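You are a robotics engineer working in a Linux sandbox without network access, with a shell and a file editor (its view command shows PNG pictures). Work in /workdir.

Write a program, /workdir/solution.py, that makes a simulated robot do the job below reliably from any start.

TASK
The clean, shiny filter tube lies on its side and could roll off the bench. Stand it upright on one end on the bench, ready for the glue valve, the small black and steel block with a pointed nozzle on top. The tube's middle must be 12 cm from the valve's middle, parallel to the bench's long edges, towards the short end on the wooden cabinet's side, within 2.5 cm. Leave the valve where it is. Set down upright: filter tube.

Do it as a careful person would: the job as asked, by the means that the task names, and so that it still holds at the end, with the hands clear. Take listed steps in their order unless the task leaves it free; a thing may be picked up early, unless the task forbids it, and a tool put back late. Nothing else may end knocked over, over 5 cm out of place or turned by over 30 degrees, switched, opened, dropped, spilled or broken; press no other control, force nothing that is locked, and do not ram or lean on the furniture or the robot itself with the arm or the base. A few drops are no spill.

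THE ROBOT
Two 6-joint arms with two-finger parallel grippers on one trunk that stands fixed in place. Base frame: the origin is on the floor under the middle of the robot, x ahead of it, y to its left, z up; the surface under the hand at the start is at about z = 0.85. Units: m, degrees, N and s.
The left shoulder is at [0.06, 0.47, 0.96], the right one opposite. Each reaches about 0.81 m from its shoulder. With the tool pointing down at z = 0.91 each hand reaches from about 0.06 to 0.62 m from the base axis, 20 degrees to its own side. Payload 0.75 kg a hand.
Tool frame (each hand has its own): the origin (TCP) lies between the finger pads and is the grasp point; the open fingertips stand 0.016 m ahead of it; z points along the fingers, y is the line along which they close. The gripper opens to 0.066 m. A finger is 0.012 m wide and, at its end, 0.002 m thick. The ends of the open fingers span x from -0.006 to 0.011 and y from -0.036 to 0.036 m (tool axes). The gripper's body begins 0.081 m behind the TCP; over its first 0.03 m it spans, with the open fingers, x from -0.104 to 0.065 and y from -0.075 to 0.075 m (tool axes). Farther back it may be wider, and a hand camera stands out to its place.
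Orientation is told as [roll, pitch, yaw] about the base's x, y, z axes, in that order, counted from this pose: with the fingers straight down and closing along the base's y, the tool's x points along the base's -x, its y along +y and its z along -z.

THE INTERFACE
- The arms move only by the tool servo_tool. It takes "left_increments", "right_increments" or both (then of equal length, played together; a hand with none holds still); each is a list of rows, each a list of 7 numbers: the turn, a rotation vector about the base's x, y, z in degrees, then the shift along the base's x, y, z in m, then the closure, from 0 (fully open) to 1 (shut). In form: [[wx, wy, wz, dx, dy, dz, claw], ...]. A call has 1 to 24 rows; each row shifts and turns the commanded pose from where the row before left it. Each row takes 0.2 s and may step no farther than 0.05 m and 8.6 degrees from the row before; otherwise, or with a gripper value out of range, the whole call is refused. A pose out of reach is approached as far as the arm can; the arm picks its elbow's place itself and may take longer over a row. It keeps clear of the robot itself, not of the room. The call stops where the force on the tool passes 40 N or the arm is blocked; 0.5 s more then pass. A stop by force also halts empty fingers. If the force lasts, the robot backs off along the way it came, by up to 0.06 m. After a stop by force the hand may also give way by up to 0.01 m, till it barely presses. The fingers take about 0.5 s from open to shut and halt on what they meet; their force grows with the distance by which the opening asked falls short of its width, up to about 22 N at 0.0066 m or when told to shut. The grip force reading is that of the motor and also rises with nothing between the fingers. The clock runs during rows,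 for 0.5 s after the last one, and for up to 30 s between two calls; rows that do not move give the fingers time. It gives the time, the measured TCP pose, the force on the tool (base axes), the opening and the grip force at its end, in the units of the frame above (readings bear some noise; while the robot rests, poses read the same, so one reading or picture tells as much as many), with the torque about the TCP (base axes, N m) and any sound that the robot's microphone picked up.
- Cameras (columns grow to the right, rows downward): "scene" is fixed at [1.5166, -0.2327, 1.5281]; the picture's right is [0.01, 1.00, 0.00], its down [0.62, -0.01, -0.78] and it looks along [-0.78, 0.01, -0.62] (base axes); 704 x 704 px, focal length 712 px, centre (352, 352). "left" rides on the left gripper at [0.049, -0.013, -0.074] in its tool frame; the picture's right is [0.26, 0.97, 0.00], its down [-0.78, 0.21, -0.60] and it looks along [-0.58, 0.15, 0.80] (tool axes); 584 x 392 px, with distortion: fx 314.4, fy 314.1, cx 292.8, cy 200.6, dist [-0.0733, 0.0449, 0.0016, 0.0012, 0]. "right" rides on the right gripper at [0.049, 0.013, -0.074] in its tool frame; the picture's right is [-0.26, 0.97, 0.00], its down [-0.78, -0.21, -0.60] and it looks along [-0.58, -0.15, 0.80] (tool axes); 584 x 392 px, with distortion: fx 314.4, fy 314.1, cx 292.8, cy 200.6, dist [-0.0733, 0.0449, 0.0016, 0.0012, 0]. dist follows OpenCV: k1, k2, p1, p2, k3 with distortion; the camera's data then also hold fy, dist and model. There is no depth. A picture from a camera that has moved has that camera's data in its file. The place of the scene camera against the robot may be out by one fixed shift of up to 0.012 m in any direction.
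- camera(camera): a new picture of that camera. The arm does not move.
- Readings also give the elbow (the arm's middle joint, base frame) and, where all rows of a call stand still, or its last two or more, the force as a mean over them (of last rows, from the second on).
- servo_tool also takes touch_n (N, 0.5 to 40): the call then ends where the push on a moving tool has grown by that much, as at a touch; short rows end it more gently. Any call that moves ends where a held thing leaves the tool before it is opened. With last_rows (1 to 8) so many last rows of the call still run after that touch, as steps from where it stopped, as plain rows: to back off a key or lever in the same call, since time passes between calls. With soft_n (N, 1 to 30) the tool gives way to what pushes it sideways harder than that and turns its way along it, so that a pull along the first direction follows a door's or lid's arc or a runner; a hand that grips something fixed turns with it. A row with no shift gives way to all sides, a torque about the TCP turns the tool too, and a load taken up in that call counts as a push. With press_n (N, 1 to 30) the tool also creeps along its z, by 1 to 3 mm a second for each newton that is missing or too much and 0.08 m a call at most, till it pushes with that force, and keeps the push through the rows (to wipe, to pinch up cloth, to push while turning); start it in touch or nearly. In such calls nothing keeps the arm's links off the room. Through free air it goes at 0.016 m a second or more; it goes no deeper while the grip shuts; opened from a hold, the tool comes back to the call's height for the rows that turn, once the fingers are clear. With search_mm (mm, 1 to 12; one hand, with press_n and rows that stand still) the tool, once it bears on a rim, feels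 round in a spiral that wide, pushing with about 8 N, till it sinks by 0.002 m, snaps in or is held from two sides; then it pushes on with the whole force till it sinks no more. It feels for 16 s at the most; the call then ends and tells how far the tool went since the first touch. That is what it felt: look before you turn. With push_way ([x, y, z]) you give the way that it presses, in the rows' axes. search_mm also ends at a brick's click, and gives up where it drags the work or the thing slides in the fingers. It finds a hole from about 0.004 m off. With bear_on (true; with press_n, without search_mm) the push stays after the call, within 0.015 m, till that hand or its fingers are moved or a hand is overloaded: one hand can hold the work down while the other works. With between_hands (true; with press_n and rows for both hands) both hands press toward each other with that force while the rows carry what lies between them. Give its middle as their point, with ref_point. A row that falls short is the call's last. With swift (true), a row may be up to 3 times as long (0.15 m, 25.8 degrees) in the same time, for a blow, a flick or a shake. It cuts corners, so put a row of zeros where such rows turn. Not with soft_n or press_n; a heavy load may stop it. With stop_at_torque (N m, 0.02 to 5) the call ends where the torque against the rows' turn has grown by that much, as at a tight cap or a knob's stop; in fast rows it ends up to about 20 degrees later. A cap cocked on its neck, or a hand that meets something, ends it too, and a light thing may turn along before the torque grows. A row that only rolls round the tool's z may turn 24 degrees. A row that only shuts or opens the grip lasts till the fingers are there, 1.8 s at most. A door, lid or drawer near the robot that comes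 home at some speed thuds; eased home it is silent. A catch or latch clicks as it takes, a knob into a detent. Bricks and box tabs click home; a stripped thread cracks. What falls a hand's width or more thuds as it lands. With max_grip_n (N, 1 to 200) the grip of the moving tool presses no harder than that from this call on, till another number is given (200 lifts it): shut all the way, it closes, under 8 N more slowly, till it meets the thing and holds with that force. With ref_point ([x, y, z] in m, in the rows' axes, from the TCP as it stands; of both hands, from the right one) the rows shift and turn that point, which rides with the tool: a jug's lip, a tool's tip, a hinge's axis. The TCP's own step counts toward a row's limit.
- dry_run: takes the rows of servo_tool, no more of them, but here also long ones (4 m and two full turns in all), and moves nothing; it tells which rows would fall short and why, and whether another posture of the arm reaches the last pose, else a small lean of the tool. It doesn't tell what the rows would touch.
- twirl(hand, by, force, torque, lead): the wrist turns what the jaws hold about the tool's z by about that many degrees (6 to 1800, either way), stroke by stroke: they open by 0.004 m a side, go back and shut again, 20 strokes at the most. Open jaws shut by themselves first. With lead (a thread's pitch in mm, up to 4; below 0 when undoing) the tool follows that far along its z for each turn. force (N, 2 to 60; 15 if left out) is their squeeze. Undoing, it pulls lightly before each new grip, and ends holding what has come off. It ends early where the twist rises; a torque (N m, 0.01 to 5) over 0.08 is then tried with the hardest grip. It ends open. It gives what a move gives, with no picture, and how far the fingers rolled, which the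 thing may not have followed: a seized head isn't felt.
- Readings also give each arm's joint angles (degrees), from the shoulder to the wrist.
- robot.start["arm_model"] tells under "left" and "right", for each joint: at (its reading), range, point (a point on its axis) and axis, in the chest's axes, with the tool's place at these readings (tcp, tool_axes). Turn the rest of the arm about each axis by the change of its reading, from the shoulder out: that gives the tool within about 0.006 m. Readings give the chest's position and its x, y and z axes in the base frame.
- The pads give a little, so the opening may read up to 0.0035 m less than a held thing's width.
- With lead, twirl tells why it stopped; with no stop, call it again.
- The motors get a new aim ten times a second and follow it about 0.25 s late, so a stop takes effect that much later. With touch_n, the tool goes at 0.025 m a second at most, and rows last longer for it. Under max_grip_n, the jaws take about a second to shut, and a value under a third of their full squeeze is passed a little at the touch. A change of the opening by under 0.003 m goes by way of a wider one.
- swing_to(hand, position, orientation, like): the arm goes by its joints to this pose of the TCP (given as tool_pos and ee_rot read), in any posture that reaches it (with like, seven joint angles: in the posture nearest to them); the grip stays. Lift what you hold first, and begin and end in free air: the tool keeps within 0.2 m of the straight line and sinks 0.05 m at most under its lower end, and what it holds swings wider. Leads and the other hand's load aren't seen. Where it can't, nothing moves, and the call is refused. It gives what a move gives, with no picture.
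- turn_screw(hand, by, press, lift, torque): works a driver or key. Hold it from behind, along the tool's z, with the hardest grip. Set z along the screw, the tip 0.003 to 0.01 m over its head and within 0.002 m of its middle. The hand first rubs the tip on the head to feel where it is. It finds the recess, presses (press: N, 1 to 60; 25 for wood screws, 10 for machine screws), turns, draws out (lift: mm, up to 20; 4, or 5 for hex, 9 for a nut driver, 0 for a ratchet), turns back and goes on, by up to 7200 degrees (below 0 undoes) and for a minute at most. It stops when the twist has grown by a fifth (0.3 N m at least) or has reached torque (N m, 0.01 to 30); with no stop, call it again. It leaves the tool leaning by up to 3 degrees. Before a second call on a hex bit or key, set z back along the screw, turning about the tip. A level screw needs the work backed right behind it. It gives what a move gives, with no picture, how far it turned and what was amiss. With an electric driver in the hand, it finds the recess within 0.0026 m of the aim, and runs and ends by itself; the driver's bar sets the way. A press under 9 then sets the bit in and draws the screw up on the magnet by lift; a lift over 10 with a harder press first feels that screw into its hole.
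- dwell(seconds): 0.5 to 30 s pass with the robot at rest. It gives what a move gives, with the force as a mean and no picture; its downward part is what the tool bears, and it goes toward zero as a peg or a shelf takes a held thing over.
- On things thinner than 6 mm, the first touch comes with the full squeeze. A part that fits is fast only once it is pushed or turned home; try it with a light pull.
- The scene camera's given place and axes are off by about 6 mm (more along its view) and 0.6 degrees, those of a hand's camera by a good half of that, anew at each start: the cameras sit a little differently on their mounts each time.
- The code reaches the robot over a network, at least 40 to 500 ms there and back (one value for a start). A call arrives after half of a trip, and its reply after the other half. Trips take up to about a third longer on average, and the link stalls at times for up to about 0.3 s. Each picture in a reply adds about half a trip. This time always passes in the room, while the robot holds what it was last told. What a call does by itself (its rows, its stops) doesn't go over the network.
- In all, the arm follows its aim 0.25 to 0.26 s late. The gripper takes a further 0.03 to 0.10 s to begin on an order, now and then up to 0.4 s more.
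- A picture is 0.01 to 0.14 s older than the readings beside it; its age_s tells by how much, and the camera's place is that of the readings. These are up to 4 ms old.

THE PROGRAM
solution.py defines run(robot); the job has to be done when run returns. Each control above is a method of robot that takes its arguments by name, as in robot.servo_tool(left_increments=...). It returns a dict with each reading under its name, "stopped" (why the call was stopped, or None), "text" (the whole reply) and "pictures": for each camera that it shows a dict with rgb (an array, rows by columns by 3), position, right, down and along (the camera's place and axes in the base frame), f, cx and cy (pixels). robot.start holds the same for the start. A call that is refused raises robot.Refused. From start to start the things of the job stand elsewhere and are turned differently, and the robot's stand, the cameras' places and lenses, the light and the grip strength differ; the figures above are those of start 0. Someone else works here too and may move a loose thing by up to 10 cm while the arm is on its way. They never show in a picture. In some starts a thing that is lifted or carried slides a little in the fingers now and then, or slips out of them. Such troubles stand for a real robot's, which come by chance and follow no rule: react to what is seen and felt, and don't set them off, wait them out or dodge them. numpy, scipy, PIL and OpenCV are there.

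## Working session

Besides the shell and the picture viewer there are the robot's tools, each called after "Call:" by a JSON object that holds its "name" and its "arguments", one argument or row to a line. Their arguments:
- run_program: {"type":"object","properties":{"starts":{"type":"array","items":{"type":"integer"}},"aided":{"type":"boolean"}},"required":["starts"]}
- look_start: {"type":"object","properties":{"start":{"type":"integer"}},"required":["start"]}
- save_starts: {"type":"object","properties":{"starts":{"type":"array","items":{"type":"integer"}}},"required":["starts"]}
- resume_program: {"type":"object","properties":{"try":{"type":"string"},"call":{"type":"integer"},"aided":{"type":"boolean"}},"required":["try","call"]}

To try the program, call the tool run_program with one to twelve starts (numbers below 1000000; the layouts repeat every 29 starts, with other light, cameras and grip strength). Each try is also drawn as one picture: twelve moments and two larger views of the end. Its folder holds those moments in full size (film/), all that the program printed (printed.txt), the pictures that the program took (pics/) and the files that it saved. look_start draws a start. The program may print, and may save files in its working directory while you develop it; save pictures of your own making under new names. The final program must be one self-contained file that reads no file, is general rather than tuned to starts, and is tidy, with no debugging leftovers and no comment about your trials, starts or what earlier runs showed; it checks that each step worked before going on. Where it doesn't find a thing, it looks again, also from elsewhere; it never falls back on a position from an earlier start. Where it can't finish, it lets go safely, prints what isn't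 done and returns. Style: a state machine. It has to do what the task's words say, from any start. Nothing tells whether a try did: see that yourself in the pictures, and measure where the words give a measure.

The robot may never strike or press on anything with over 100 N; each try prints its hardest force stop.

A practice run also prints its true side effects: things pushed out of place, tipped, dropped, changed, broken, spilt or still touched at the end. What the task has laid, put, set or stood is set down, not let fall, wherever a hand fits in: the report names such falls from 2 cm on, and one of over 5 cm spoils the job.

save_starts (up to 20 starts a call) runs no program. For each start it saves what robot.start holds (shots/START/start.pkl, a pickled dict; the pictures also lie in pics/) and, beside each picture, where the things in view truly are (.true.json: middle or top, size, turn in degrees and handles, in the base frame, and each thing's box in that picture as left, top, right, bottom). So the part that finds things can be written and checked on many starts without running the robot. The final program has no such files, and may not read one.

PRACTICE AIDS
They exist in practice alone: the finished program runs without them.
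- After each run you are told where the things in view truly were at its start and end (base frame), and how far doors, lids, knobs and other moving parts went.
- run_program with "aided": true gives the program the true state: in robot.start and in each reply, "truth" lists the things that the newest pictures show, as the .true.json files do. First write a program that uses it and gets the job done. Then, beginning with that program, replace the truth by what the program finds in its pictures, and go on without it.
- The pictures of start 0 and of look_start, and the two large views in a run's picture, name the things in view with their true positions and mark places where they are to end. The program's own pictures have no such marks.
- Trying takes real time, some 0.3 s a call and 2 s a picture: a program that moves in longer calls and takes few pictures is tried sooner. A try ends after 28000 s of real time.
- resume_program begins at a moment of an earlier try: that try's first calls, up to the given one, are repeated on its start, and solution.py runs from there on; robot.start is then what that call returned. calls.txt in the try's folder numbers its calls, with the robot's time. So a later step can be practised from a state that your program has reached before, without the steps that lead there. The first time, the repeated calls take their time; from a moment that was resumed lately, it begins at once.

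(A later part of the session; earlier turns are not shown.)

Call:
{"name": "run_program", "arguments": {
  "starts": [4010,4011,4012,4013,4014,4015,4016,4017,4018]
}}

```text
start 4010: the program ran to its end; ended at 108 s after 76 calls; force stops 0; side effects: none; picture: runs/046_start4010/film.png
truly, at the start (base frame, m): filter screen middle [0.443, 0.17, 0.864], turned -90.0 degrees; bench middle top [0.8, -0.08, 0.85], turned -90.0 degrees; glue valve nozzle middle [0.483, -0.022, 0.935], turned -90.0 degrees; glue valve middle [0.483, -0.021, 0.886], turned -90.0 degrees
truly, at the end (base frame, m): filter screen middle [0.476, 0.094, 0.907], turned 43.0 degrees; bench middle top [0.8, -0.08, 0.85], turned -90.0 degrees; parts scale tare button middle [0.524, -0.55, 0.869], slid to -0.0 (shut 0.0, open 0.002)
truly, parts that move: parts scale tare button slides from 0 (shut) to 2 (open) mm: -0 at the start, -0 to -0 on the way, -0 at the end; discs drawer slides from 0 (shut) to 190 (open) mm: 0 at the start, 0 to 0 on the way, 0 at the end; seals drawer slides from 0 (shut) to 190 (open) mm: 0 at the start, 0 to 0 on the way, 0 at the end; needle case lid turns from 0 (shut) to 170 (open) degrees: -0 at the start, -0 to -0 on the way, -0 at the end; needle case lid turns from 0 (shut) to 170 (open) degrees: -0 at the start, -0 to -0 on the way, -0 at the end; needle case lid turns from 0 (shut) to 170 (open) degrees: -0 at the start, -0 to -0 on the way, -0 at the end; nozzle case lid turns from 0 (shut) to 170 (open) degrees: -0 at the start, -0 to -0 on the way, -0 at the end
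Setback: the tube slid in the fingers.
Done: the filter tube stands 5 mm from its place beside the valve.

start 4011: the program ran to its end; ended at 93 s after 78 calls; force stops 0; side effects: none; picture: runs/046_start4011/film.png
truly, at the start (base frame, m): filter screen middle [0.443, 0.17, 0.864], turned -90.0 degrees; bench middle top [0.8, -0.08, 0.85], turned -90.0 degrees; glue valve nozzle middle [0.505, -0.165, 0.935], turned -90.0 degrees; glue valve middle [0.505, -0.164, 0.886], turned -90.0 degrees
truly, at the end (base frame, m): filter screen middle [0.51, -0.055, 0.907], turned 27.0 degrees; bench middle top [0.8, -0.08, 0.85], turned -90.0 degrees; glue valve nozzle middle [0.505, -0.165, 0.935], turned -90.0 degrees; glue valve middle [0.505, -0.164, 0.886], turned -90.0 degrees; parts scale tare button middle [0.524, -0.55, 0.869], slid to -0.0 (shut 0.0, open 0.002); parts scale middle [0.61, -0.495, 0.859], turned -90.0 degrees
truly, parts that move: parts scale tare button slides from 0 (shut) to 2 (open) mm: -0 at the start, -0 to -0 on the way, -0 at the end; discs drawer slides from 0 (shut) to 190 (open) mm: 0 at the start, 0 to 0 on the way, 0 at the end; seals drawer slides from 0 (shut) to 190 (open) mm: 0 at the start, 0 to 0 on the way, 0 at the end; needle case lid turns from 0 (shut) to 170 (open) degrees: -0 at the start, -0 to -0 on the way, -0 at the end; needles drawer slides from 0 (shut) to 190 (open) mm: 0 at the start, 0 to 0 on the way, 0 at the end; needle case lid turns from 0 (shut) to 170 (open) degrees: -0 at the start, -0 to -0 on the way, -0 at the end; needle case lid turns from 0 (shut) to 170 (open) degrees: -0 at the start, -0 to -0 on the way, -0 at the end; needle case lid turns from 0 (shut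) to 170 (open) degrees: -0 at the start, -0 to -0 on the way, -0 at the end
Done: the filter tube stands 9 mm from its place beside the valve.

start 4012: the program ran to its end; ended at 125 s after 127 calls; force stops 0; side effects: none; picture: runs/046_start4012/film.png
truly, at the start (base frame, m): filter screen middle [0.493, 0.12, 0.864], turned -90.0 degrees; bench middle top [0.85, -0.13, 0.85], turned -90.0 degrees; glue valve nozzle middle [0.579, -0.288, 0.935], turned -90.0 degrees; glue valve middle [0.579, -0.287, 0.886], turned -90.0 degrees
truly, at the end (base frame, m): filter screen middle [0.581, -0.168, 0.907], turned 83.0 degrees; bench middle top [0.85, -0.13, 0.85], turned -90.0 degrees; glue valve nozzle middle [0.579, -0.288, 0.935], turned -90.0 degrees; glue valve middle [0.579, -0.287, 0.886], turned -90.0 degrees
truly, parts that move: discs drawer slides from 0 (shut) to 190 (open) mm: 0 at the start, 0 to 0 on the way, 0 at the end; seals drawer slides from 0 (shut) to 190 (open) mm: 0 at the start, 0 to 0 on the way, 0 at the end; needle case lid turns from 0 (shut) to 170 (open) degrees: -0 at the start, -0 to -0 on the way, -0 at the end; needle case lid turns from 0 (shut) to 170 (open) degrees: -0 at the start, -0 to -0 on the way, -0 at the end; needle case lid turns from 0 (shut) to 170 (open) degrees: -0 at the start, -0 to -0 on the way, -0 at the end; needle case lid turns from 0 (shut) to 170 (open) degrees: -0 at the start, -0 to -0 on the way, -0 at the end; nozzle case lid turns from 0 (shut) to 170 (open) degrees: -0 at the start, -0 to -0 on the way, -0 at the end; nozzle case lid turns from 0 (shut) to 170 (open) degrees: -0 at the start, -0 to -0 on the way, -0 at the end
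Done: the filter tube stands 3 mm from its place beside the valve.

start 4013: the program ran to its end; ended at 148 s after 106 calls; force stops 0; side effects: none; picture: runs/046_start4013/film.png
truly, at the start (base frame, m): filter screen middle [0.443, 0.12, 0.864], turned -90.0 degrees; bench middle top [0.8, -0.13, 0.85], turned -90.0 degrees; glue valve nozzle middle [0.615, -0.241, 0.935], turned -90.0 degrees; glue valve middle [0.615, -0.24, 0.886], turned -90.0 degrees
truly, at the end (base frame, m): filter screen middle [0.619, -0.117, 0.907], turned 101.0 degrees; bench middle top [0.8, -0.13, 0.85], turned -90.0 degrees; parts scale tare button middle [0.524, -0.6, 0.869], slid to -0.0 (shut 0.0, open 0.002); glue valve nozzle middle [0.615, -0.241, 0.935], turned -90.0 degrees
truly, parts that move: parts scale tare button slides from 0 (shut) to 2 (open) mm: -0 at the start, -0 to -0 on the way, -0 at the end; discs drawer slides from 0 (shut) to 190 (open) mm: 0 at the start, 0 to 0 on the way, 0 at the end; seals drawer slides from 0 (shut) to 190 (open) mm: 0 at the start, 0 to 0 on the way, 0 at the end; needle case lid turns from 0 (shut) to 170 (open) degrees: -0 at the start, -0 to -0 on the way, -0 at the end; needles drawer slides from 0 (shut) to 190 (open) mm: 0 at the start, 0 to 0 on the way, 0 at the end; needle case lid turns from 0 (shut) to 170 (open) degrees: -0 at the start, -0 to -0 on the way, -0 at the end; needle case lid turns from 0 (shut) to 170 (open) degrees: -0 at the start, -0 to -0 on the way, -0 at the end; needle case lid turns from 0 (shut) to 170 (open) degrees: -0 at the start, -0 to -0 on the way, -0 at the end
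Setback: the left arm was stopped: stopped in row 6 (left hand): the held thing left the tool; the commanded pose is now the measured one.
Done: the filter tube stands 5 mm from its place beside the valve.

start 4014: the program ran to its end; ended at 89 s after 79 calls; force stops 0; side effects: none; picture: runs/046_start4014/film.png
truly, at the start (base frame, m): filter screen middle [0.443, 0.12, 0.864], turned -90.0 degrees; bench middle top [0.8, -0.13, 0.85], turned -90.0 degrees; glue valve nozzle middle [0.583, -0.113, 0.935], turned -90.0 degrees; glue valve middle [0.583, -0.112, 0.886], turned -90.0 degrees
truly, at the end (base frame, m): filter screen middle [0.589, 0.006, 0.907], turned 40.0 degrees; bench middle top [0.8, -0.13, 0.85], turned -90.0 degrees; parts scale tare button middle [0.524, -0.6, 0.869], slid to -0.0 (shut 0.0, open 0.002)
truly, parts that move: parts scale tare button slides from 0 (shut) to 2 (open) mm: -0 at the start, -0 to -0 on the way, -0 at the end; discs drawer slides from 0 (shut) to 190 (open) mm: 0 at the start, 0 to 0 on the way, 0 at the end; seals drawer slides from 0 (shut) to 190 (open) mm: 0 at the start, 0 to 0 on the way, 0 at the end; needle case lid turns from 0 (shut) to 170 (open) degrees: -0 at the start, -0 to -0 on the way, -0 at the end; needles drawer slides from 0 (shut) to 190 (open) mm: 0 at the start, 0 to 0 on the way, 0 at the end; needle case lid turns from 0 (shut) to 170 (open) degrees: -0 at the start, -0 to -0 on the way, -0 at the end; needle case lid turns from 0 (shut) to 170 (open) degrees: -0 at the start, -0 to -0 on the way, -0 at the end; nozzle case lid turns from 0 (shut) to 170 (open) degrees: -0 at the start, -0 to -0 on the way, -0 at the end
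Done: the filter tube stands 5 mm from its place beside the valve.

start 4015: the program ran to its end; ended at 71 s after 70 calls; force stops 0; side effects: none; picture: runs/046_start4015/film.png
truly, at the start (base frame, m): filter screen middle [0.443, 0.12, 0.864], turned -90.0 degrees; bench middle top [0.8, -0.13, 0.85], turned -90.0 degrees; glue valve nozzle middle [0.505, -0.048, 0.935], turned -90.0 degrees; glue valve middle [0.505, -0.047, 0.886], turned -90.0 degrees
truly, at the end (base frame, m): filter screen middle [0.508, 0.074, 0.907], turned 9.0 degrees; bench middle top [0.8, -0.13, 0.85], turned -90.0 degrees; parts scale tare button middle [0.524, -0.6, 0.869], slid to -0.0 (shut 0.0, open 0.002); glue valve nozzle middle [0.505, -0.048, 0.935], turned -90.0 degrees
truly, parts that move: parts scale tare button slides from 0 (shut) to 2 (open) mm: -0 at the start, -0 to -0 on the way, -0 at the end; discs drawer slides from 0 (shut) to 190 (open) mm: 0 at the start, 0 to 0 on the way, 0 at the end; seals drawer slides from 0 (shut) to 190 (open) mm: 0 at the start, 0 to 0 on the way, 0 at the end; needle case lid turns from 0 (shut) to 170 (open) degrees: -0 at the start, -0 to -0 on the way, -0 at the end; needle case lid turns from 0 (shut) to 170 (open) degrees: -0 at the start, -0 to -0 on the way, -0 at the end; needle case lid turns from 0 (shut) to 170 (open) degrees: -0 at the start, -0 to -0 on the way, -0 at the end; nozzle case lid turns from 0 (shut) to 170 (open) degrees: -0 at the start, -0 to -0 on the way, -0 at the end
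Done: the filter tube stands 7 mm from its place beside the valve.

start 4016: the program ran to its end; ended at 118 s after 98 calls; force stops 0; side effects: none; picture: runs/046_start4016/film.png
truly, at the start (base frame, m): filter screen middle [0.443, 0.12, 0.864], turned -90.0 degrees; bench middle top [0.8, -0.13, 0.85], turned -90.0 degrees; glue valve nozzle middle [0.625, -0.202, 0.935], turned -90.0 degrees; glue valve middle [0.625, -0.201, 0.886], turned -90.0 degrees
truly, at the end (base frame, m): filter screen middle [0.633, -0.084, 0.907], turned -68.0 degrees; bench middle top [0.8, -0.13, 0.85], turned -90.0 degrees; parts scale tare button middle [0.524, -0.6, 0.869], slid to -0.0 (shut 0.0, open 0.002)
truly, parts that move: parts scale tare button slides from 0 (shut) to 2 (open) mm: -0 at the start, -0 to -0 on the way, -0 at the end; needle case lid turns from 0 (shut) to 170 (open) degrees: -0 at the start, -0 to -0 on the way, -0 at the end; discs drawer slides from 0 (shut) to 190 (open) mm: 0 at the start, 0 to 0 on the way, 0 at the end; seals drawer slides from 0 (shut) to 190 (open) mm: 0 at the start, 0 to 0 on the way, 0 at the end; needle case lid turns from 0 (shut) to 170 (open) degrees: -0 at the start, -0 to -0 on the way, -0 at the end; nozzle case lid turns from 0 (shut) to 170 (open) degrees: -0 at the start, -0 to -0 on the way, -0 at the end; needles drawer slides from 0 (shut) to 190 (open) mm: 0 at the start, 0 to 0 on the way, 0 at the end; needle case lid turns from 0 (shut) to 170 (open) degrees: -0 at the start, -0 to -0 on the way, -0 at the end
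Done: the filter tube stands 9 mm from its place beside the valve.

start 4017: the program ran to its end; ended at 152 s after 130 calls; force stops 0; side effects: none; picture: runs/046_start4017/film.png
truly, at the start (base frame, m): filter screen middle [0.443, 0.12, 0.864], turned -90.0 degrees; bench middle top [0.8, -0.13, 0.85], turned -90.0 degrees; glue valve nozzle middle [0.545, -0.258, 0.935], turned -90.0 degrees; glue valve middle [0.545, -0.257, 0.886], turned -90.0 degrees; seals drawer middle [0.815, 0.239, 0.987], slid to 0.0 (shut 0.0, open 0.19)
truly, at the end (base frame, m): filter screen middle [0.548, -0.136, 0.907], turned 85.0 degrees; bench middle top [0.8, -0.13, 0.85], turned -90.0 degrees; glue valve nozzle middle [0.545, -0.258, 0.935], turned -90.0 degrees; glue valve middle [0.545, -0.257, 0.886], turned -90.0 degrees; parts scale tare button middle [0.524, -0.6, 0.869], slid to -0.0 (shut 0.0, open 0.002)
truly, parts that move: seals drawer slides from 0 (shut) to 190 (open) mm: 0 at the start, 0 to 0 on the way, 0 at the end; parts scale tare button slides from 0 (shut) to 2 (open) mm: -0 at the start, -0 to -0 on the way, -0 at the end; discs drawer slides from 0 (shut) to 190 (open) mm: 0 at the start, 0 to 0 on the way, 0 at the end; needle case lid turns from 0 (shut) to 170 (open) degrees: -0 at the start, -0 to -0 on the way, -0 at the end; needle case lid turns from 0 (shut) to 170 (open) degrees: -0 at the start, -0 to -0 on the way, -0 at the end; needle case lid turns from 0 (shut) to 170 (open) degrees: -0 at the start, -0 to -0 on the way, -0 at the end; needle case lid turns from 0 (shut) to 170 (open) degrees: -0 at the start, -0 to -0 on the way, -0 at the end; nozzle case lid turns from 0 (shut) to 170 (open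) degrees: -0 at the start, -0 to -0 on the way, -0 at the end
Done: the filter tube stands 3 mm from its place beside the valve.

start 4018: the program ran to its end; ended at 92 s after 87 calls; force stops 0; side effects: none; picture: runs/046_start4018/film.png
truly, at the start (base frame, m): filter screen middle [0.443, 0.12, 0.864], turned -90.0 degrees; bench middle top [0.8, -0.13, 0.85], turned -90.0 degrees; glue valve nozzle middle [0.589, -0.126, 0.935], turned -90.0 degrees; glue valve middle [0.589, -0.125, 0.886], turned -90.0 degrees; needles drawer middle [0.815, 0.239, 1.078], slid to 0.0 (shut 0.0, open 0.19); seals drawer middle [0.815, 0.239, 0.987], slid to 0.0 (shut 0.0, open 0.19)
truly, at the end (base frame, m): filter screen middle [0.59, -0.006, 0.907], turned 118.0 degrees; bench middle top [0.8, -0.13, 0.85], turned -90.0 degrees; parts scale tare button middle [0.524, -0.6, 0.869], slid to -0.0 (shut 0.0, open 0.002)
truly, parts that move: needles drawer slides from 0 (shut) to 190 (open) mm: 0 at the start, 0 to 0 on the way, 0 at the end; seals drawer slides from 0 (shut) to 190 (open) mm: 0 at the start, 0 to 0 on the way, 0 at the end; parts scale tare button slides from 0 (shut) to 2 (open) mm: -0 at the start, -0 to -0 on the way, -0 at the end; discs drawer slides from 0 (shut) to 190 (open) mm: 0 at the start, 0 to 0 on the way, 0 at the end; screens drawer slides from 0 (shut) to 190 (open) mm: 0 at the start, 0 to 0 on the way, 0 at the end; coils drawer slides from 0 (shut) to 190 (open) mm: 0 at the start, 0 to 0 on the way, 0 at the end; nozzles drawer slides from 0 (shut) to 190 (open) mm: 0 at the start, 0 to 0 on the way, 0 at the end; returns drawer slides from 0 (shut) to 190 (open) mm: 0 at the start, 0 to 0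 on the way, 0 at the end
Done: the filter tube stands 2 mm from its place beside the valve.
```

Call:
{"name": "run_program", "arguments": {
  "starts": [4019,4020,4021,4022,4023,4024,4025,4026,4027,4028]
}}

```text
start 4019: the program ran to its end; ended at 66 s after 57 calls; force stops 0; side effects: none; picture: runs/047_start4019/film.png
truly, at the start (base frame, m): filter screen middle [0.493, 0.17, 0.864], turned -90.0 degrees; bench middle top [0.85, -0.08, 0.85], turned -90.0 degrees; glue valve nozzle middle [0.606, -0.159, 0.935], turned -90.0 degrees; glue valve middle [0.606, -0.158, 0.886], turned -90.0 degrees; rubber stamp middle [0.57, 0.83, 0.889], turned -85.0 degrees; ink pad middle [0.65, 0.695, 0.858], turned -90.0 degrees; stock card middle [0.66, 0.825, 0.85], its own corners [[0.62, 0.887, 0.85], [0.624, 0.76, 0.85], [0.7, 0.763, 0.85], [0.696, 0.89, 0.85]], 100% lying open
truly, at the end (base frame, m): filter screen middle [0.606, -0.034, 0.907], turned 77.0 degrees; bench middle top [0.85, -0.08, 0.85], turned -90.0 degrees; parts scale tare button middle [0.574, -0.55, 0.869], slid to -0.0 (shut 0.0, open 0.002)
truly, parts that move: parts scale tare button slides from 0 (shut) to 2 (open) mm: -0 at the start, -0 to -0 on the way, -0 at the end; screens drawer slides from 0 (shut) to 190 (open) mm: 0 at the start, 0 to 0 on the way, 0 at the end; needle case lid turns from 0 (shut) to 170 (open) degrees: -0 at the start, -0 to -0 on the way, -0 at the end; needle case lid turns from 0 (shut) to 170 (open) degrees: -0 at the start, -0 to -0 on the way, -0 at the end; needle case lid turns from 0 (shut) to 170 (open) degrees: -0 at the start, -0 to -0 on the way, -0 at the end; nozzle case lid turns from 0 (shut) to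 170 (open) degrees: -0 at the start, -0 to -0 on the way, -0 at the end
Done: the filter tube stands 5 mm from its place beside the valve.

start 4020: the program ran to its end; ended at 102 s after 98 calls; force stops 0; side effects: none; picture: runs/047_start4020/film.png
truly, at the start (base frame, m): filter screen middle [0.443, 0.07, 0.864], turned -90.0 degrees; bench middle top [0.8, -0.18, 0.85], turned -90.0 degrees; glue valve nozzle middle [0.518, -0.194, 0.935], turned -90.0 degrees; glue valve middle [0.518, -0.193, 0.886], turned -90.0 degrees; valve needle middle [0.785, -0.233, 0.856], turned -89.0 degrees; valve needle middle [0.788, -0.185, 0.856], turned -89.0 degrees
truly, at the end (base frame, m): filter screen middle [0.524, -0.083, 0.907], turned -118.0 degrees; bench middle top [0.8, -0.18, 0.85], turned -90.0 degrees; glue valve nozzle middle [0.518, -0.194, 0.935], turned -90.0 degrees; glue valve middle [0.518, -0.193, 0.886], turned -90.0 degrees
truly, parts that move: discs drawer slides from 0 (shut) to 190 (open) mm: 0 at the start, 0 to 0 on the way, 0 at the end; seals drawer slides from 0 (shut) to 190 (open) mm: 0 at the start, 0 to 0 on the way, 0 at the end; needle case lid turns from 0 (shut) to 170 (open) degrees: -0 at the start, -0 to -0 on the way, -0 at the end; needles drawer slides from 0 (shut) to 190 (open) mm: 0 at the start, 0 to 0 on the way, 0 at the end; needle case lid turns from 0 (shut) to 170 (open) degrees: -0 at the start, -0 to -0 on the way, -0 at the end; needle case lid turns from 0 (shut) to 170 (open) degrees: -0 at the start, -0 to -0 on the way, -0 at the end; needle case lid turns from 0 (shut) to 170 (open) degrees: -0 at the start, -0 to -0 on the way, -0 at the end; nozzle case lid turns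 from 0 (shut) to 170 (open) degrees: -0 at the start, -0 to -0 on the way, -0 at the end
Setback: the tube slid in the fingers.
Setback: the left arm was stopped: stopped in row 1 (left hand): the held thing left the tool; the commanded pose is now the measured one.
Done: the filter tube stands 8 mm from its place beside the valve.

start 4021: the program ran to its end; ended at 54 s after 49 calls; force stops 0; side effects: none; picture: runs/047_start4021/film.png
truly, at the start (base frame, m): filter screen middle [0.443, 0.07, 0.864], turned -90.0 degrees; bench middle top [0.8, -0.18, 0.85], turned -90.0 degrees; glue valve nozzle middle [0.485, -0.222, 0.935], turned -90.0 degrees; glue valve middle [0.485, -0.221, 0.886], turned -90.0 degrees
truly, at the end (base frame, m): filter screen middle [0.485, -0.107, 0.907], turned 33.0 degrees; bench middle top [0.8, -0.18, 0.85], turned -90.0 degrees; glue valve nozzle middle [0.485, -0.222, 0.935], turned -90.0 degrees; glue valve middle [0.485, -0.221, 0.886], turned -90.0 degrees
truly, parts that move: discs drawer slides from 0 (shut) to 190 (open) mm: 0 at the start, 0 to 0 on the way, 0 at the end; seals drawer slides from 0 (shut) to 190 (open) mm: 0 at the start, 0 to 0 on the way, 0 at the end; needle case lid turns from 0 (shut) to 170 (open) degrees: -0 at the start, -0 to -0 on the way, -0 at the end; needle case lid turns from 0 (shut) to 170 (open) degrees: -0 at the start, -0 to -0 on the way, -0 at the end; needle case lid turns from 0 (shut) to 170 (open) degrees: -0 at the start, -0 to -0 on the way, -0 at the end; needle case lid turns from 0 (shut) to 170 (open) degrees: -0 at the start, -0 to -0 on the way, -0 at the end; nozzle case lid turns from 0 (shut) to 170 (open) degrees: -0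 at the start, -0 to -0 on the way, -0 at the end
Done: the filter tube stands 4 mm from its place beside the valve.

start 4022: the program ran to its end; ended at 68 s after 47 calls; force stops 0; side effects: none; picture: runs/047_start4022/film.png
truly, at the start (base frame, m): filter screen middle [0.443, 0.12, 0.864], turned -90.0 degrees; bench middle top [0.8, -0.13, 0.85], turned -90.0 degrees; glue valve nozzle middle [0.475, -0.094, 0.935], turned -90.0 degrees; glue valve middle [0.475, -0.093, 0.886], turned -90.0 degrees
truly, at the end (base frame, m): filter screen middle [0.485, 0.027, 0.907], turned 8.0 degrees; bench middle top [0.8, -0.13, 0.85], turned -90.0 degrees; glue valve nozzle middle [0.475, -0.094, 0.935], turned -90.0 degrees; glue valve middle [0.475, -0.093, 0.886], turned -90.0 degrees; parts scale tare button middle [0.524, -0.6, 0.869], slid to -0.0 (shut 0.0, open 0.002)
truly, parts that move: parts scale tare button slides from 0 (shut) to 2 (open) mm: -0 at the start, -0 to -0 on the way, -0 at the end; discs drawer slides from 0 (shut) to 190 (open) mm: 0 at the start, 0 to 0 on the way, 0 at the end; seals drawer slides from 0 (shut) to 190 (open) mm: 0 at the start, 0 to 0 on the way, 0 at the end; needle case lid turns from 0 (shut) to 170 (open) degrees: -0 at the start, -0 to -0 on the way, -0 at the end; needle case lid turns from 0 (shut) to 170 (open) degrees: -0 at the start, -0 to -0 on the way, -0 at the end; needle case lid turns from 0 (shut) to 170 (open) degrees: -0 at the start, -0 to -0 on the way, -0 at the end; nozzle case lid turns from 0 (shut) to 170 (open) degrees: -0 at the start, -0 to -0 on the way, -0 at the end
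Done: the filter tube stands 10 mm from its place beside the valve.

start 4023: the program ran to its end; ended at 106 s after 80 calls; force stops 0; side effects: none; picture: runs/047_start4023/film.png
truly, at the start (base frame, m): filter screen middle [0.443, 0.17, 0.864], turned -90.0 degrees; bench middle top [0.8, -0.08, 0.85], turned -90.0 degrees; glue valve nozzle middle [0.471, -0.047, 0.935], turned -90.0 degrees; glue valve middle [0.471, -0.046, 0.886], turned -90.0 degrees; needles drawer middle [0.815, 0.289, 1.078], slid to 0.0 (shut 0.0, open 0.19)
truly, at the end (base frame, m): filter screen middle [0.471, 0.078, 0.907], turned 30.0 degrees; bench middle top [0.8, -0.08, 0.85], turned -90.0 degrees; parts scale tare button middle [0.524, -0.55, 0.869], slid to -0.0 (shut 0.0, open 0.002); glue valve nozzle middle [0.471, -0.047, 0.935], turned -90.0 degrees
truly, parts that move: needles drawer slides from 0 (shut) to 190 (open) mm: 0 at the start, 0 to 0 on the way, 0 at the end; parts scale tare button slides from 0 (shut) to 2 (open) mm: -0 at the start, -0 to -0 on the way, -0 at the end; discs drawer slides from 0 (shut) to 190 (open) mm: 0 at the start, 0 to 0 on the way, 0 at the end; seals drawer slides from 0 (shut) to 190 (open) mm: 0 at the start, 0 to 0 on the way, 0 at the end; needle case lid turns from 0 (shut) to 170 (open) degrees: -0 at the start, -0 to -0 on the way, -0 at the end; screens drawer slides from 0 (shut) to 190 (open) mm: 0 at the start, 0 to 0 on the way, 0 at the end; coils drawer slides from 0 (shut) to 190 (open) mm: 0 at the start, 0 to 0 on the way, 0 at the end; needle case lid turns from 0 (shut) to 170 (open) degrees: -0 at the start, -0 to -0 on the way, -0 at the end
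Done: the filter tube stands 1 mm from its place beside the valve.

start 4024: the program ran to its end; ended at 139 s after 124 calls; force stops 0; side effects: none; picture: runs/047_start4024/film.png
truly, at the start (base frame, m): filter screen middle [0.443, 0.17, 0.864], turned -90.0 degrees; bench middle top [0.8, -0.08, 0.85], turned -90.0 degrees; glue valve nozzle middle [0.606, -0.232, 0.935], turned -90.0 degrees; glue valve middle [0.606, -0.231, 0.886], turned -90.0 degrees
truly, at the end (base frame, m): filter screen middle [0.607, -0.116, 0.907], turned 83.0 degrees; bench middle top [0.8, -0.08, 0.85], turned -90.0 degrees; parts scale tare button middle [0.524, -0.55, 0.869], slid to -0.0 (shut 0.0, open 0.002); glue valve nozzle middle [0.606, -0.232, 0.935], turned -90.0 degrees
truly, parts that move: parts scale tare button slides from 0 (shut) to 2 (open) mm: -0 at the start, -0 to -0 on the way, -0 at the end; discs drawer slides from 0 (shut) to 190 (open) mm: 0 at the start, 0 to 0 on the way, 0 at the end; seals drawer slides from 0 (shut) to 190 (open) mm: 0 at the start, 0 to 0 on the way, 0 at the end; needle case lid turns from 0 (shut) to 170 (open) degrees: -0 at the start, -0 to -0 on the way, -0 at the end; needles drawer slides from 0 (shut) to 190 (open) mm: 0 at the start, 0 to 0 on the way, 0 at the end; needle case lid turns from 0 (shut) to 170 (open) degrees: -0 at the start, -0 to -0 on the way, -0 at the end; needle case lid turns from 0 (shut) to 170 (open) degrees: -0 at the start, -0 to -0 on the way, -0 at the end; needle case lid turns from 0 (shut) to 170 (open) degrees: -0 at the start, -0 to -0 on the way, -0 at the end
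Setback: the tube slid in the fingers.
Done: the filter tube stands 1 mm from its place beside the valve.

start 4025: the program ran to its end; ended at 88 s after 78 calls; force stops 0; side effects: none; picture: runs/047_start4025/film.png
truly, at the start (base frame, m): filter screen middle [0.443, 0.17, 0.864], turned -90.0 degrees; bench middle top [0.8, -0.08, 0.85], turned -90.0 degrees; glue valve nozzle middle [0.576, -0.053, 0.935], turned -90.0 degrees; glue valve middle [0.576, -0.052, 0.886], turned -90.0 degrees
truly, at the end (base frame, m): filter screen middle [0.584, 0.06, 0.907], turned 90.0 degrees; bench middle top [0.8, -0.08, 0.85], turned -90.0 degrees; parts scale tare button middle [0.524, -0.55, 0.869], slid to -0.0 (shut 0.0, open 0.002)
truly, parts that move: parts scale tare button slides from 0 (shut) to 2 (open) mm: -0 at the start, -0 to -0 on the way, -0 at the end; discs drawer slides from 0 (shut) to 190 (open) mm: 0 at the start, 0 to 0 on the way, 0 at the end; seals drawer slides from 0 (shut) to 190 (open) mm: 0 at the start, 0 to 0 on the way, 0 at the end; needle case lid turns from 0 (shut) to 170 (open) degrees: -0 at the start, -0 to -0 on the way, -0 at the end; needle case lid turns from 0 (shut) to 170 (open) degrees: -0 at the start, -0 to -0 on the way, -0 at the end; needle case lid turns from 0 (shut) to 170 (open) degrees: -0 at the start, -0 to -0 on the way, -0 at the end; nozzle case lid turns from 0 (shut) to 170 (open) degrees: -0 at the start, -0 to -0 on the way, -0 at the end
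Done: the filter tube stands 12 mm from its place beside the valve.

start 4026: the program ran to its end; ended at 112 s after 101 calls; force stops 0; side effects: none; picture: runs/047_start4026/film.png
truly, at the start (base frame, m): filter screen middle [0.443, 0.17, 0.864], turned -90.0 degrees; bench middle top [0.8, -0.08, 0.85], turned -90.0 degrees; glue valve nozzle middle [0.545, -0.123, 0.935], turned -90.0 degrees; glue valve middle [0.545, -0.122, 0.886], turned -90.0 degrees
truly, at the end (base frame, m): filter screen middle [0.545, -0.011, 0.907], turned 138.0 degrees; bench middle top [0.8, -0.08, 0.85], turned -90.0 degrees; glue valve nozzle middle [0.545, -0.123, 0.935], turned -90.0 degrees; glue valve middle [0.545, -0.122, 0.886], turned -90.0 degrees
truly, parts that move: discs drawer slides from 0 (shut) to 190 (open) mm: 0 at the start, 0 to 0 on the way, 0 at the end; seals drawer slides from 0 (shut) to 190 (open) mm: 0 at the start, 0 to 0 on the way, 0 at the end; needle case lid turns from 0 (shut) to 170 (open) degrees: -0 at the start, -0 to -0 on the way, -0 at the end; needle case lid turns from 0 (shut) to 170 (open) degrees: -0 at the start, -0 to -0 on the way, -0 at the end; needle case lid turns from 0 (shut) to 170 (open) degrees: -0 at the start, -0 to -0 on the way, -0 at the end; nozzle case lid turns from 0 (shut) to 170 (open) degrees: -0 at the start, -0 to -0 on the way, -0 at the end; needle case lid turns from 0 (shut) to 170 (open) degrees: -0 at the start, -0 to -0 on the way, -0 at the end; returns drawer slides from 0 (shut) to 190 (open) mm: 0 at the start, 0 to 0 on the way, 0 at the end
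Setback: the left arm was stopped: stopped in row 8 (left hand): the held thing left the tool; the commanded pose is now the measured one.
Done: the filter tube stands 7 mm from its place beside the valve.

start 4027: the program ran to its end; ended at 131 s after 126 calls; force stops 0; side effects: none; picture: runs/047_start4027/film.png
truly, at the start (base frame, m): filter screen middle [0.443, 0.12, 0.864], turned -90.0 degrees; bench middle top [0.8, -0.13, 0.85], turned -90.0 degrees; glue valve nozzle middle [0.625, -0.25, 0.935], turned -90.0 degrees; glue valve middle [0.625, -0.249, 0.886], turned -90.0 degrees
truly, at the end (base frame, m): filter screen middle [0.627, -0.129, 0.907], turned 90.0 degrees; bench middle top [0.8, -0.13, 0.85], turned -90.0 degrees; parts scale tare button middle [0.524, -0.6, 0.869], slid to -0.0 (shut 0.0, open 0.002); glue valve nozzle middle [0.625, -0.25, 0.935], turned -90.0 degrees
truly, parts that move: parts scale tare button slides from 0 (shut) to 2 (open) mm: -0 at the start, -0 to -0 on the way, -0 at the end; discs drawer slides from 0 (shut) to 190 (open) mm: 0 at the start, 0 to 0 on the way, 0 at the end; seals drawer slides from 0 (shut) to 190 (open) mm: 0 at the start, 0 to 0 on the way, 0 at the end; needle case lid turns from 0 (shut) to 170 (open) degrees: -0 at the start, -0 to -0 on the way, -0 at the end; needles drawer slides from 0 (shut) to 190 (open) mm: 0 at the start, 0 to 0 on the way, 0 at the end; needle case lid turns from 0 (shut) to 170 (open) degrees: -0 at the start, -0 to -0 on the way, -0 at the end; needle case lid turns from 0 (shut) to 170 (open) degrees: -0 at the start, -0 to -0 on the way, -0 at the end; needle case lid turns from 0 (shut) to 170 (open) degrees: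 -0 at the start, -0 to -0 on the way, -0 at the end
Done: the filter tube stands 3 mm from its place beside the valve.

start 4028: the program ran to its end; ended at 101 s after 75 calls; force stops 0; side effects: none; picture: runs/047_start4028/film.png
truly, at the start (base frame, m): filter screen middle [0.443, 0.02, 0.864], turned -90.0 degrees; bench middle top [0.8, -0.23, 0.85], turned -90.0 degrees; glue valve nozzle middle [0.502, -0.136, 0.935], turned -90.0 degrees; glue valve middle [0.502, -0.135, 0.886], turned -90.0 degrees; ink pad middle [0.6, 0.545, 0.858], turned -90.0 degrees
truly, at the end (base frame, m): filter screen middle [0.503, -0.012, 0.907], turned 23.0 degrees; bench middle top [0.8, -0.23, 0.85], turned -90.0 degrees; glue valve nozzle middle [0.502, -0.136, 0.935], turned -90.0 degrees; glue valve middle [0.502, -0.135, 0.886], turned -90.0 degrees
truly, parts that move: discs drawer slides from 0 (shut) to 190 (open) mm: 0 at the start, 0 to 0 on the way, 0 at the end; seals drawer slides from 0 (shut) to 190 (open) mm: 0 at the start, 0 to 0 on the way, 0 at the end; needle case lid turns from 0 (shut) to 170 (open) degrees: -0 at the start, -0 to -0 on the way, -0 at the end; needles drawer slides from 0 (shut) to 190 (open) mm: 0 at the start, 0 to 0 on the way, 0 at the end; needle case lid turns from 0 (shut) to 170 (open) degrees: -0 at the start, -0 to -0 on the way, -0 at the end; needle case lid turns from 0 (shut) to 170 (open) degrees: -0 at the start, -0 to -0 on the way, -0 at the end; nozzle case lid turns from 0 (shut) to 170 (open) degrees: -0 at the start, -0 to -0 on the way, -0 at the end
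Done: the filter tube stands 4 mm from its place beside the valve.
```

```bash
cd /workdir && md5sum solution.py && wc -l solution.py && python3 -m py_compile solution.py && echo compiled && ls runs | tail -15 && grep -nE "open\(|truth|imwrite|pickle|\.save\(" solution.py; ls runs/047_start4028
```

```text
772bf338547f4cb06216567a4179cb25  solution.py
1131 solution.py
compiled
046_start4014
046_start4015
046_start4016
046_start4017
046_start4018
047_start4019
047_start4020
047_start4021
047_start4022
047_start4023
047_start4024
047_start4025
047_start4026
047_start4027
047_start4028
calls.txt
film
film.png
pics
printed.txt
solution.py
```

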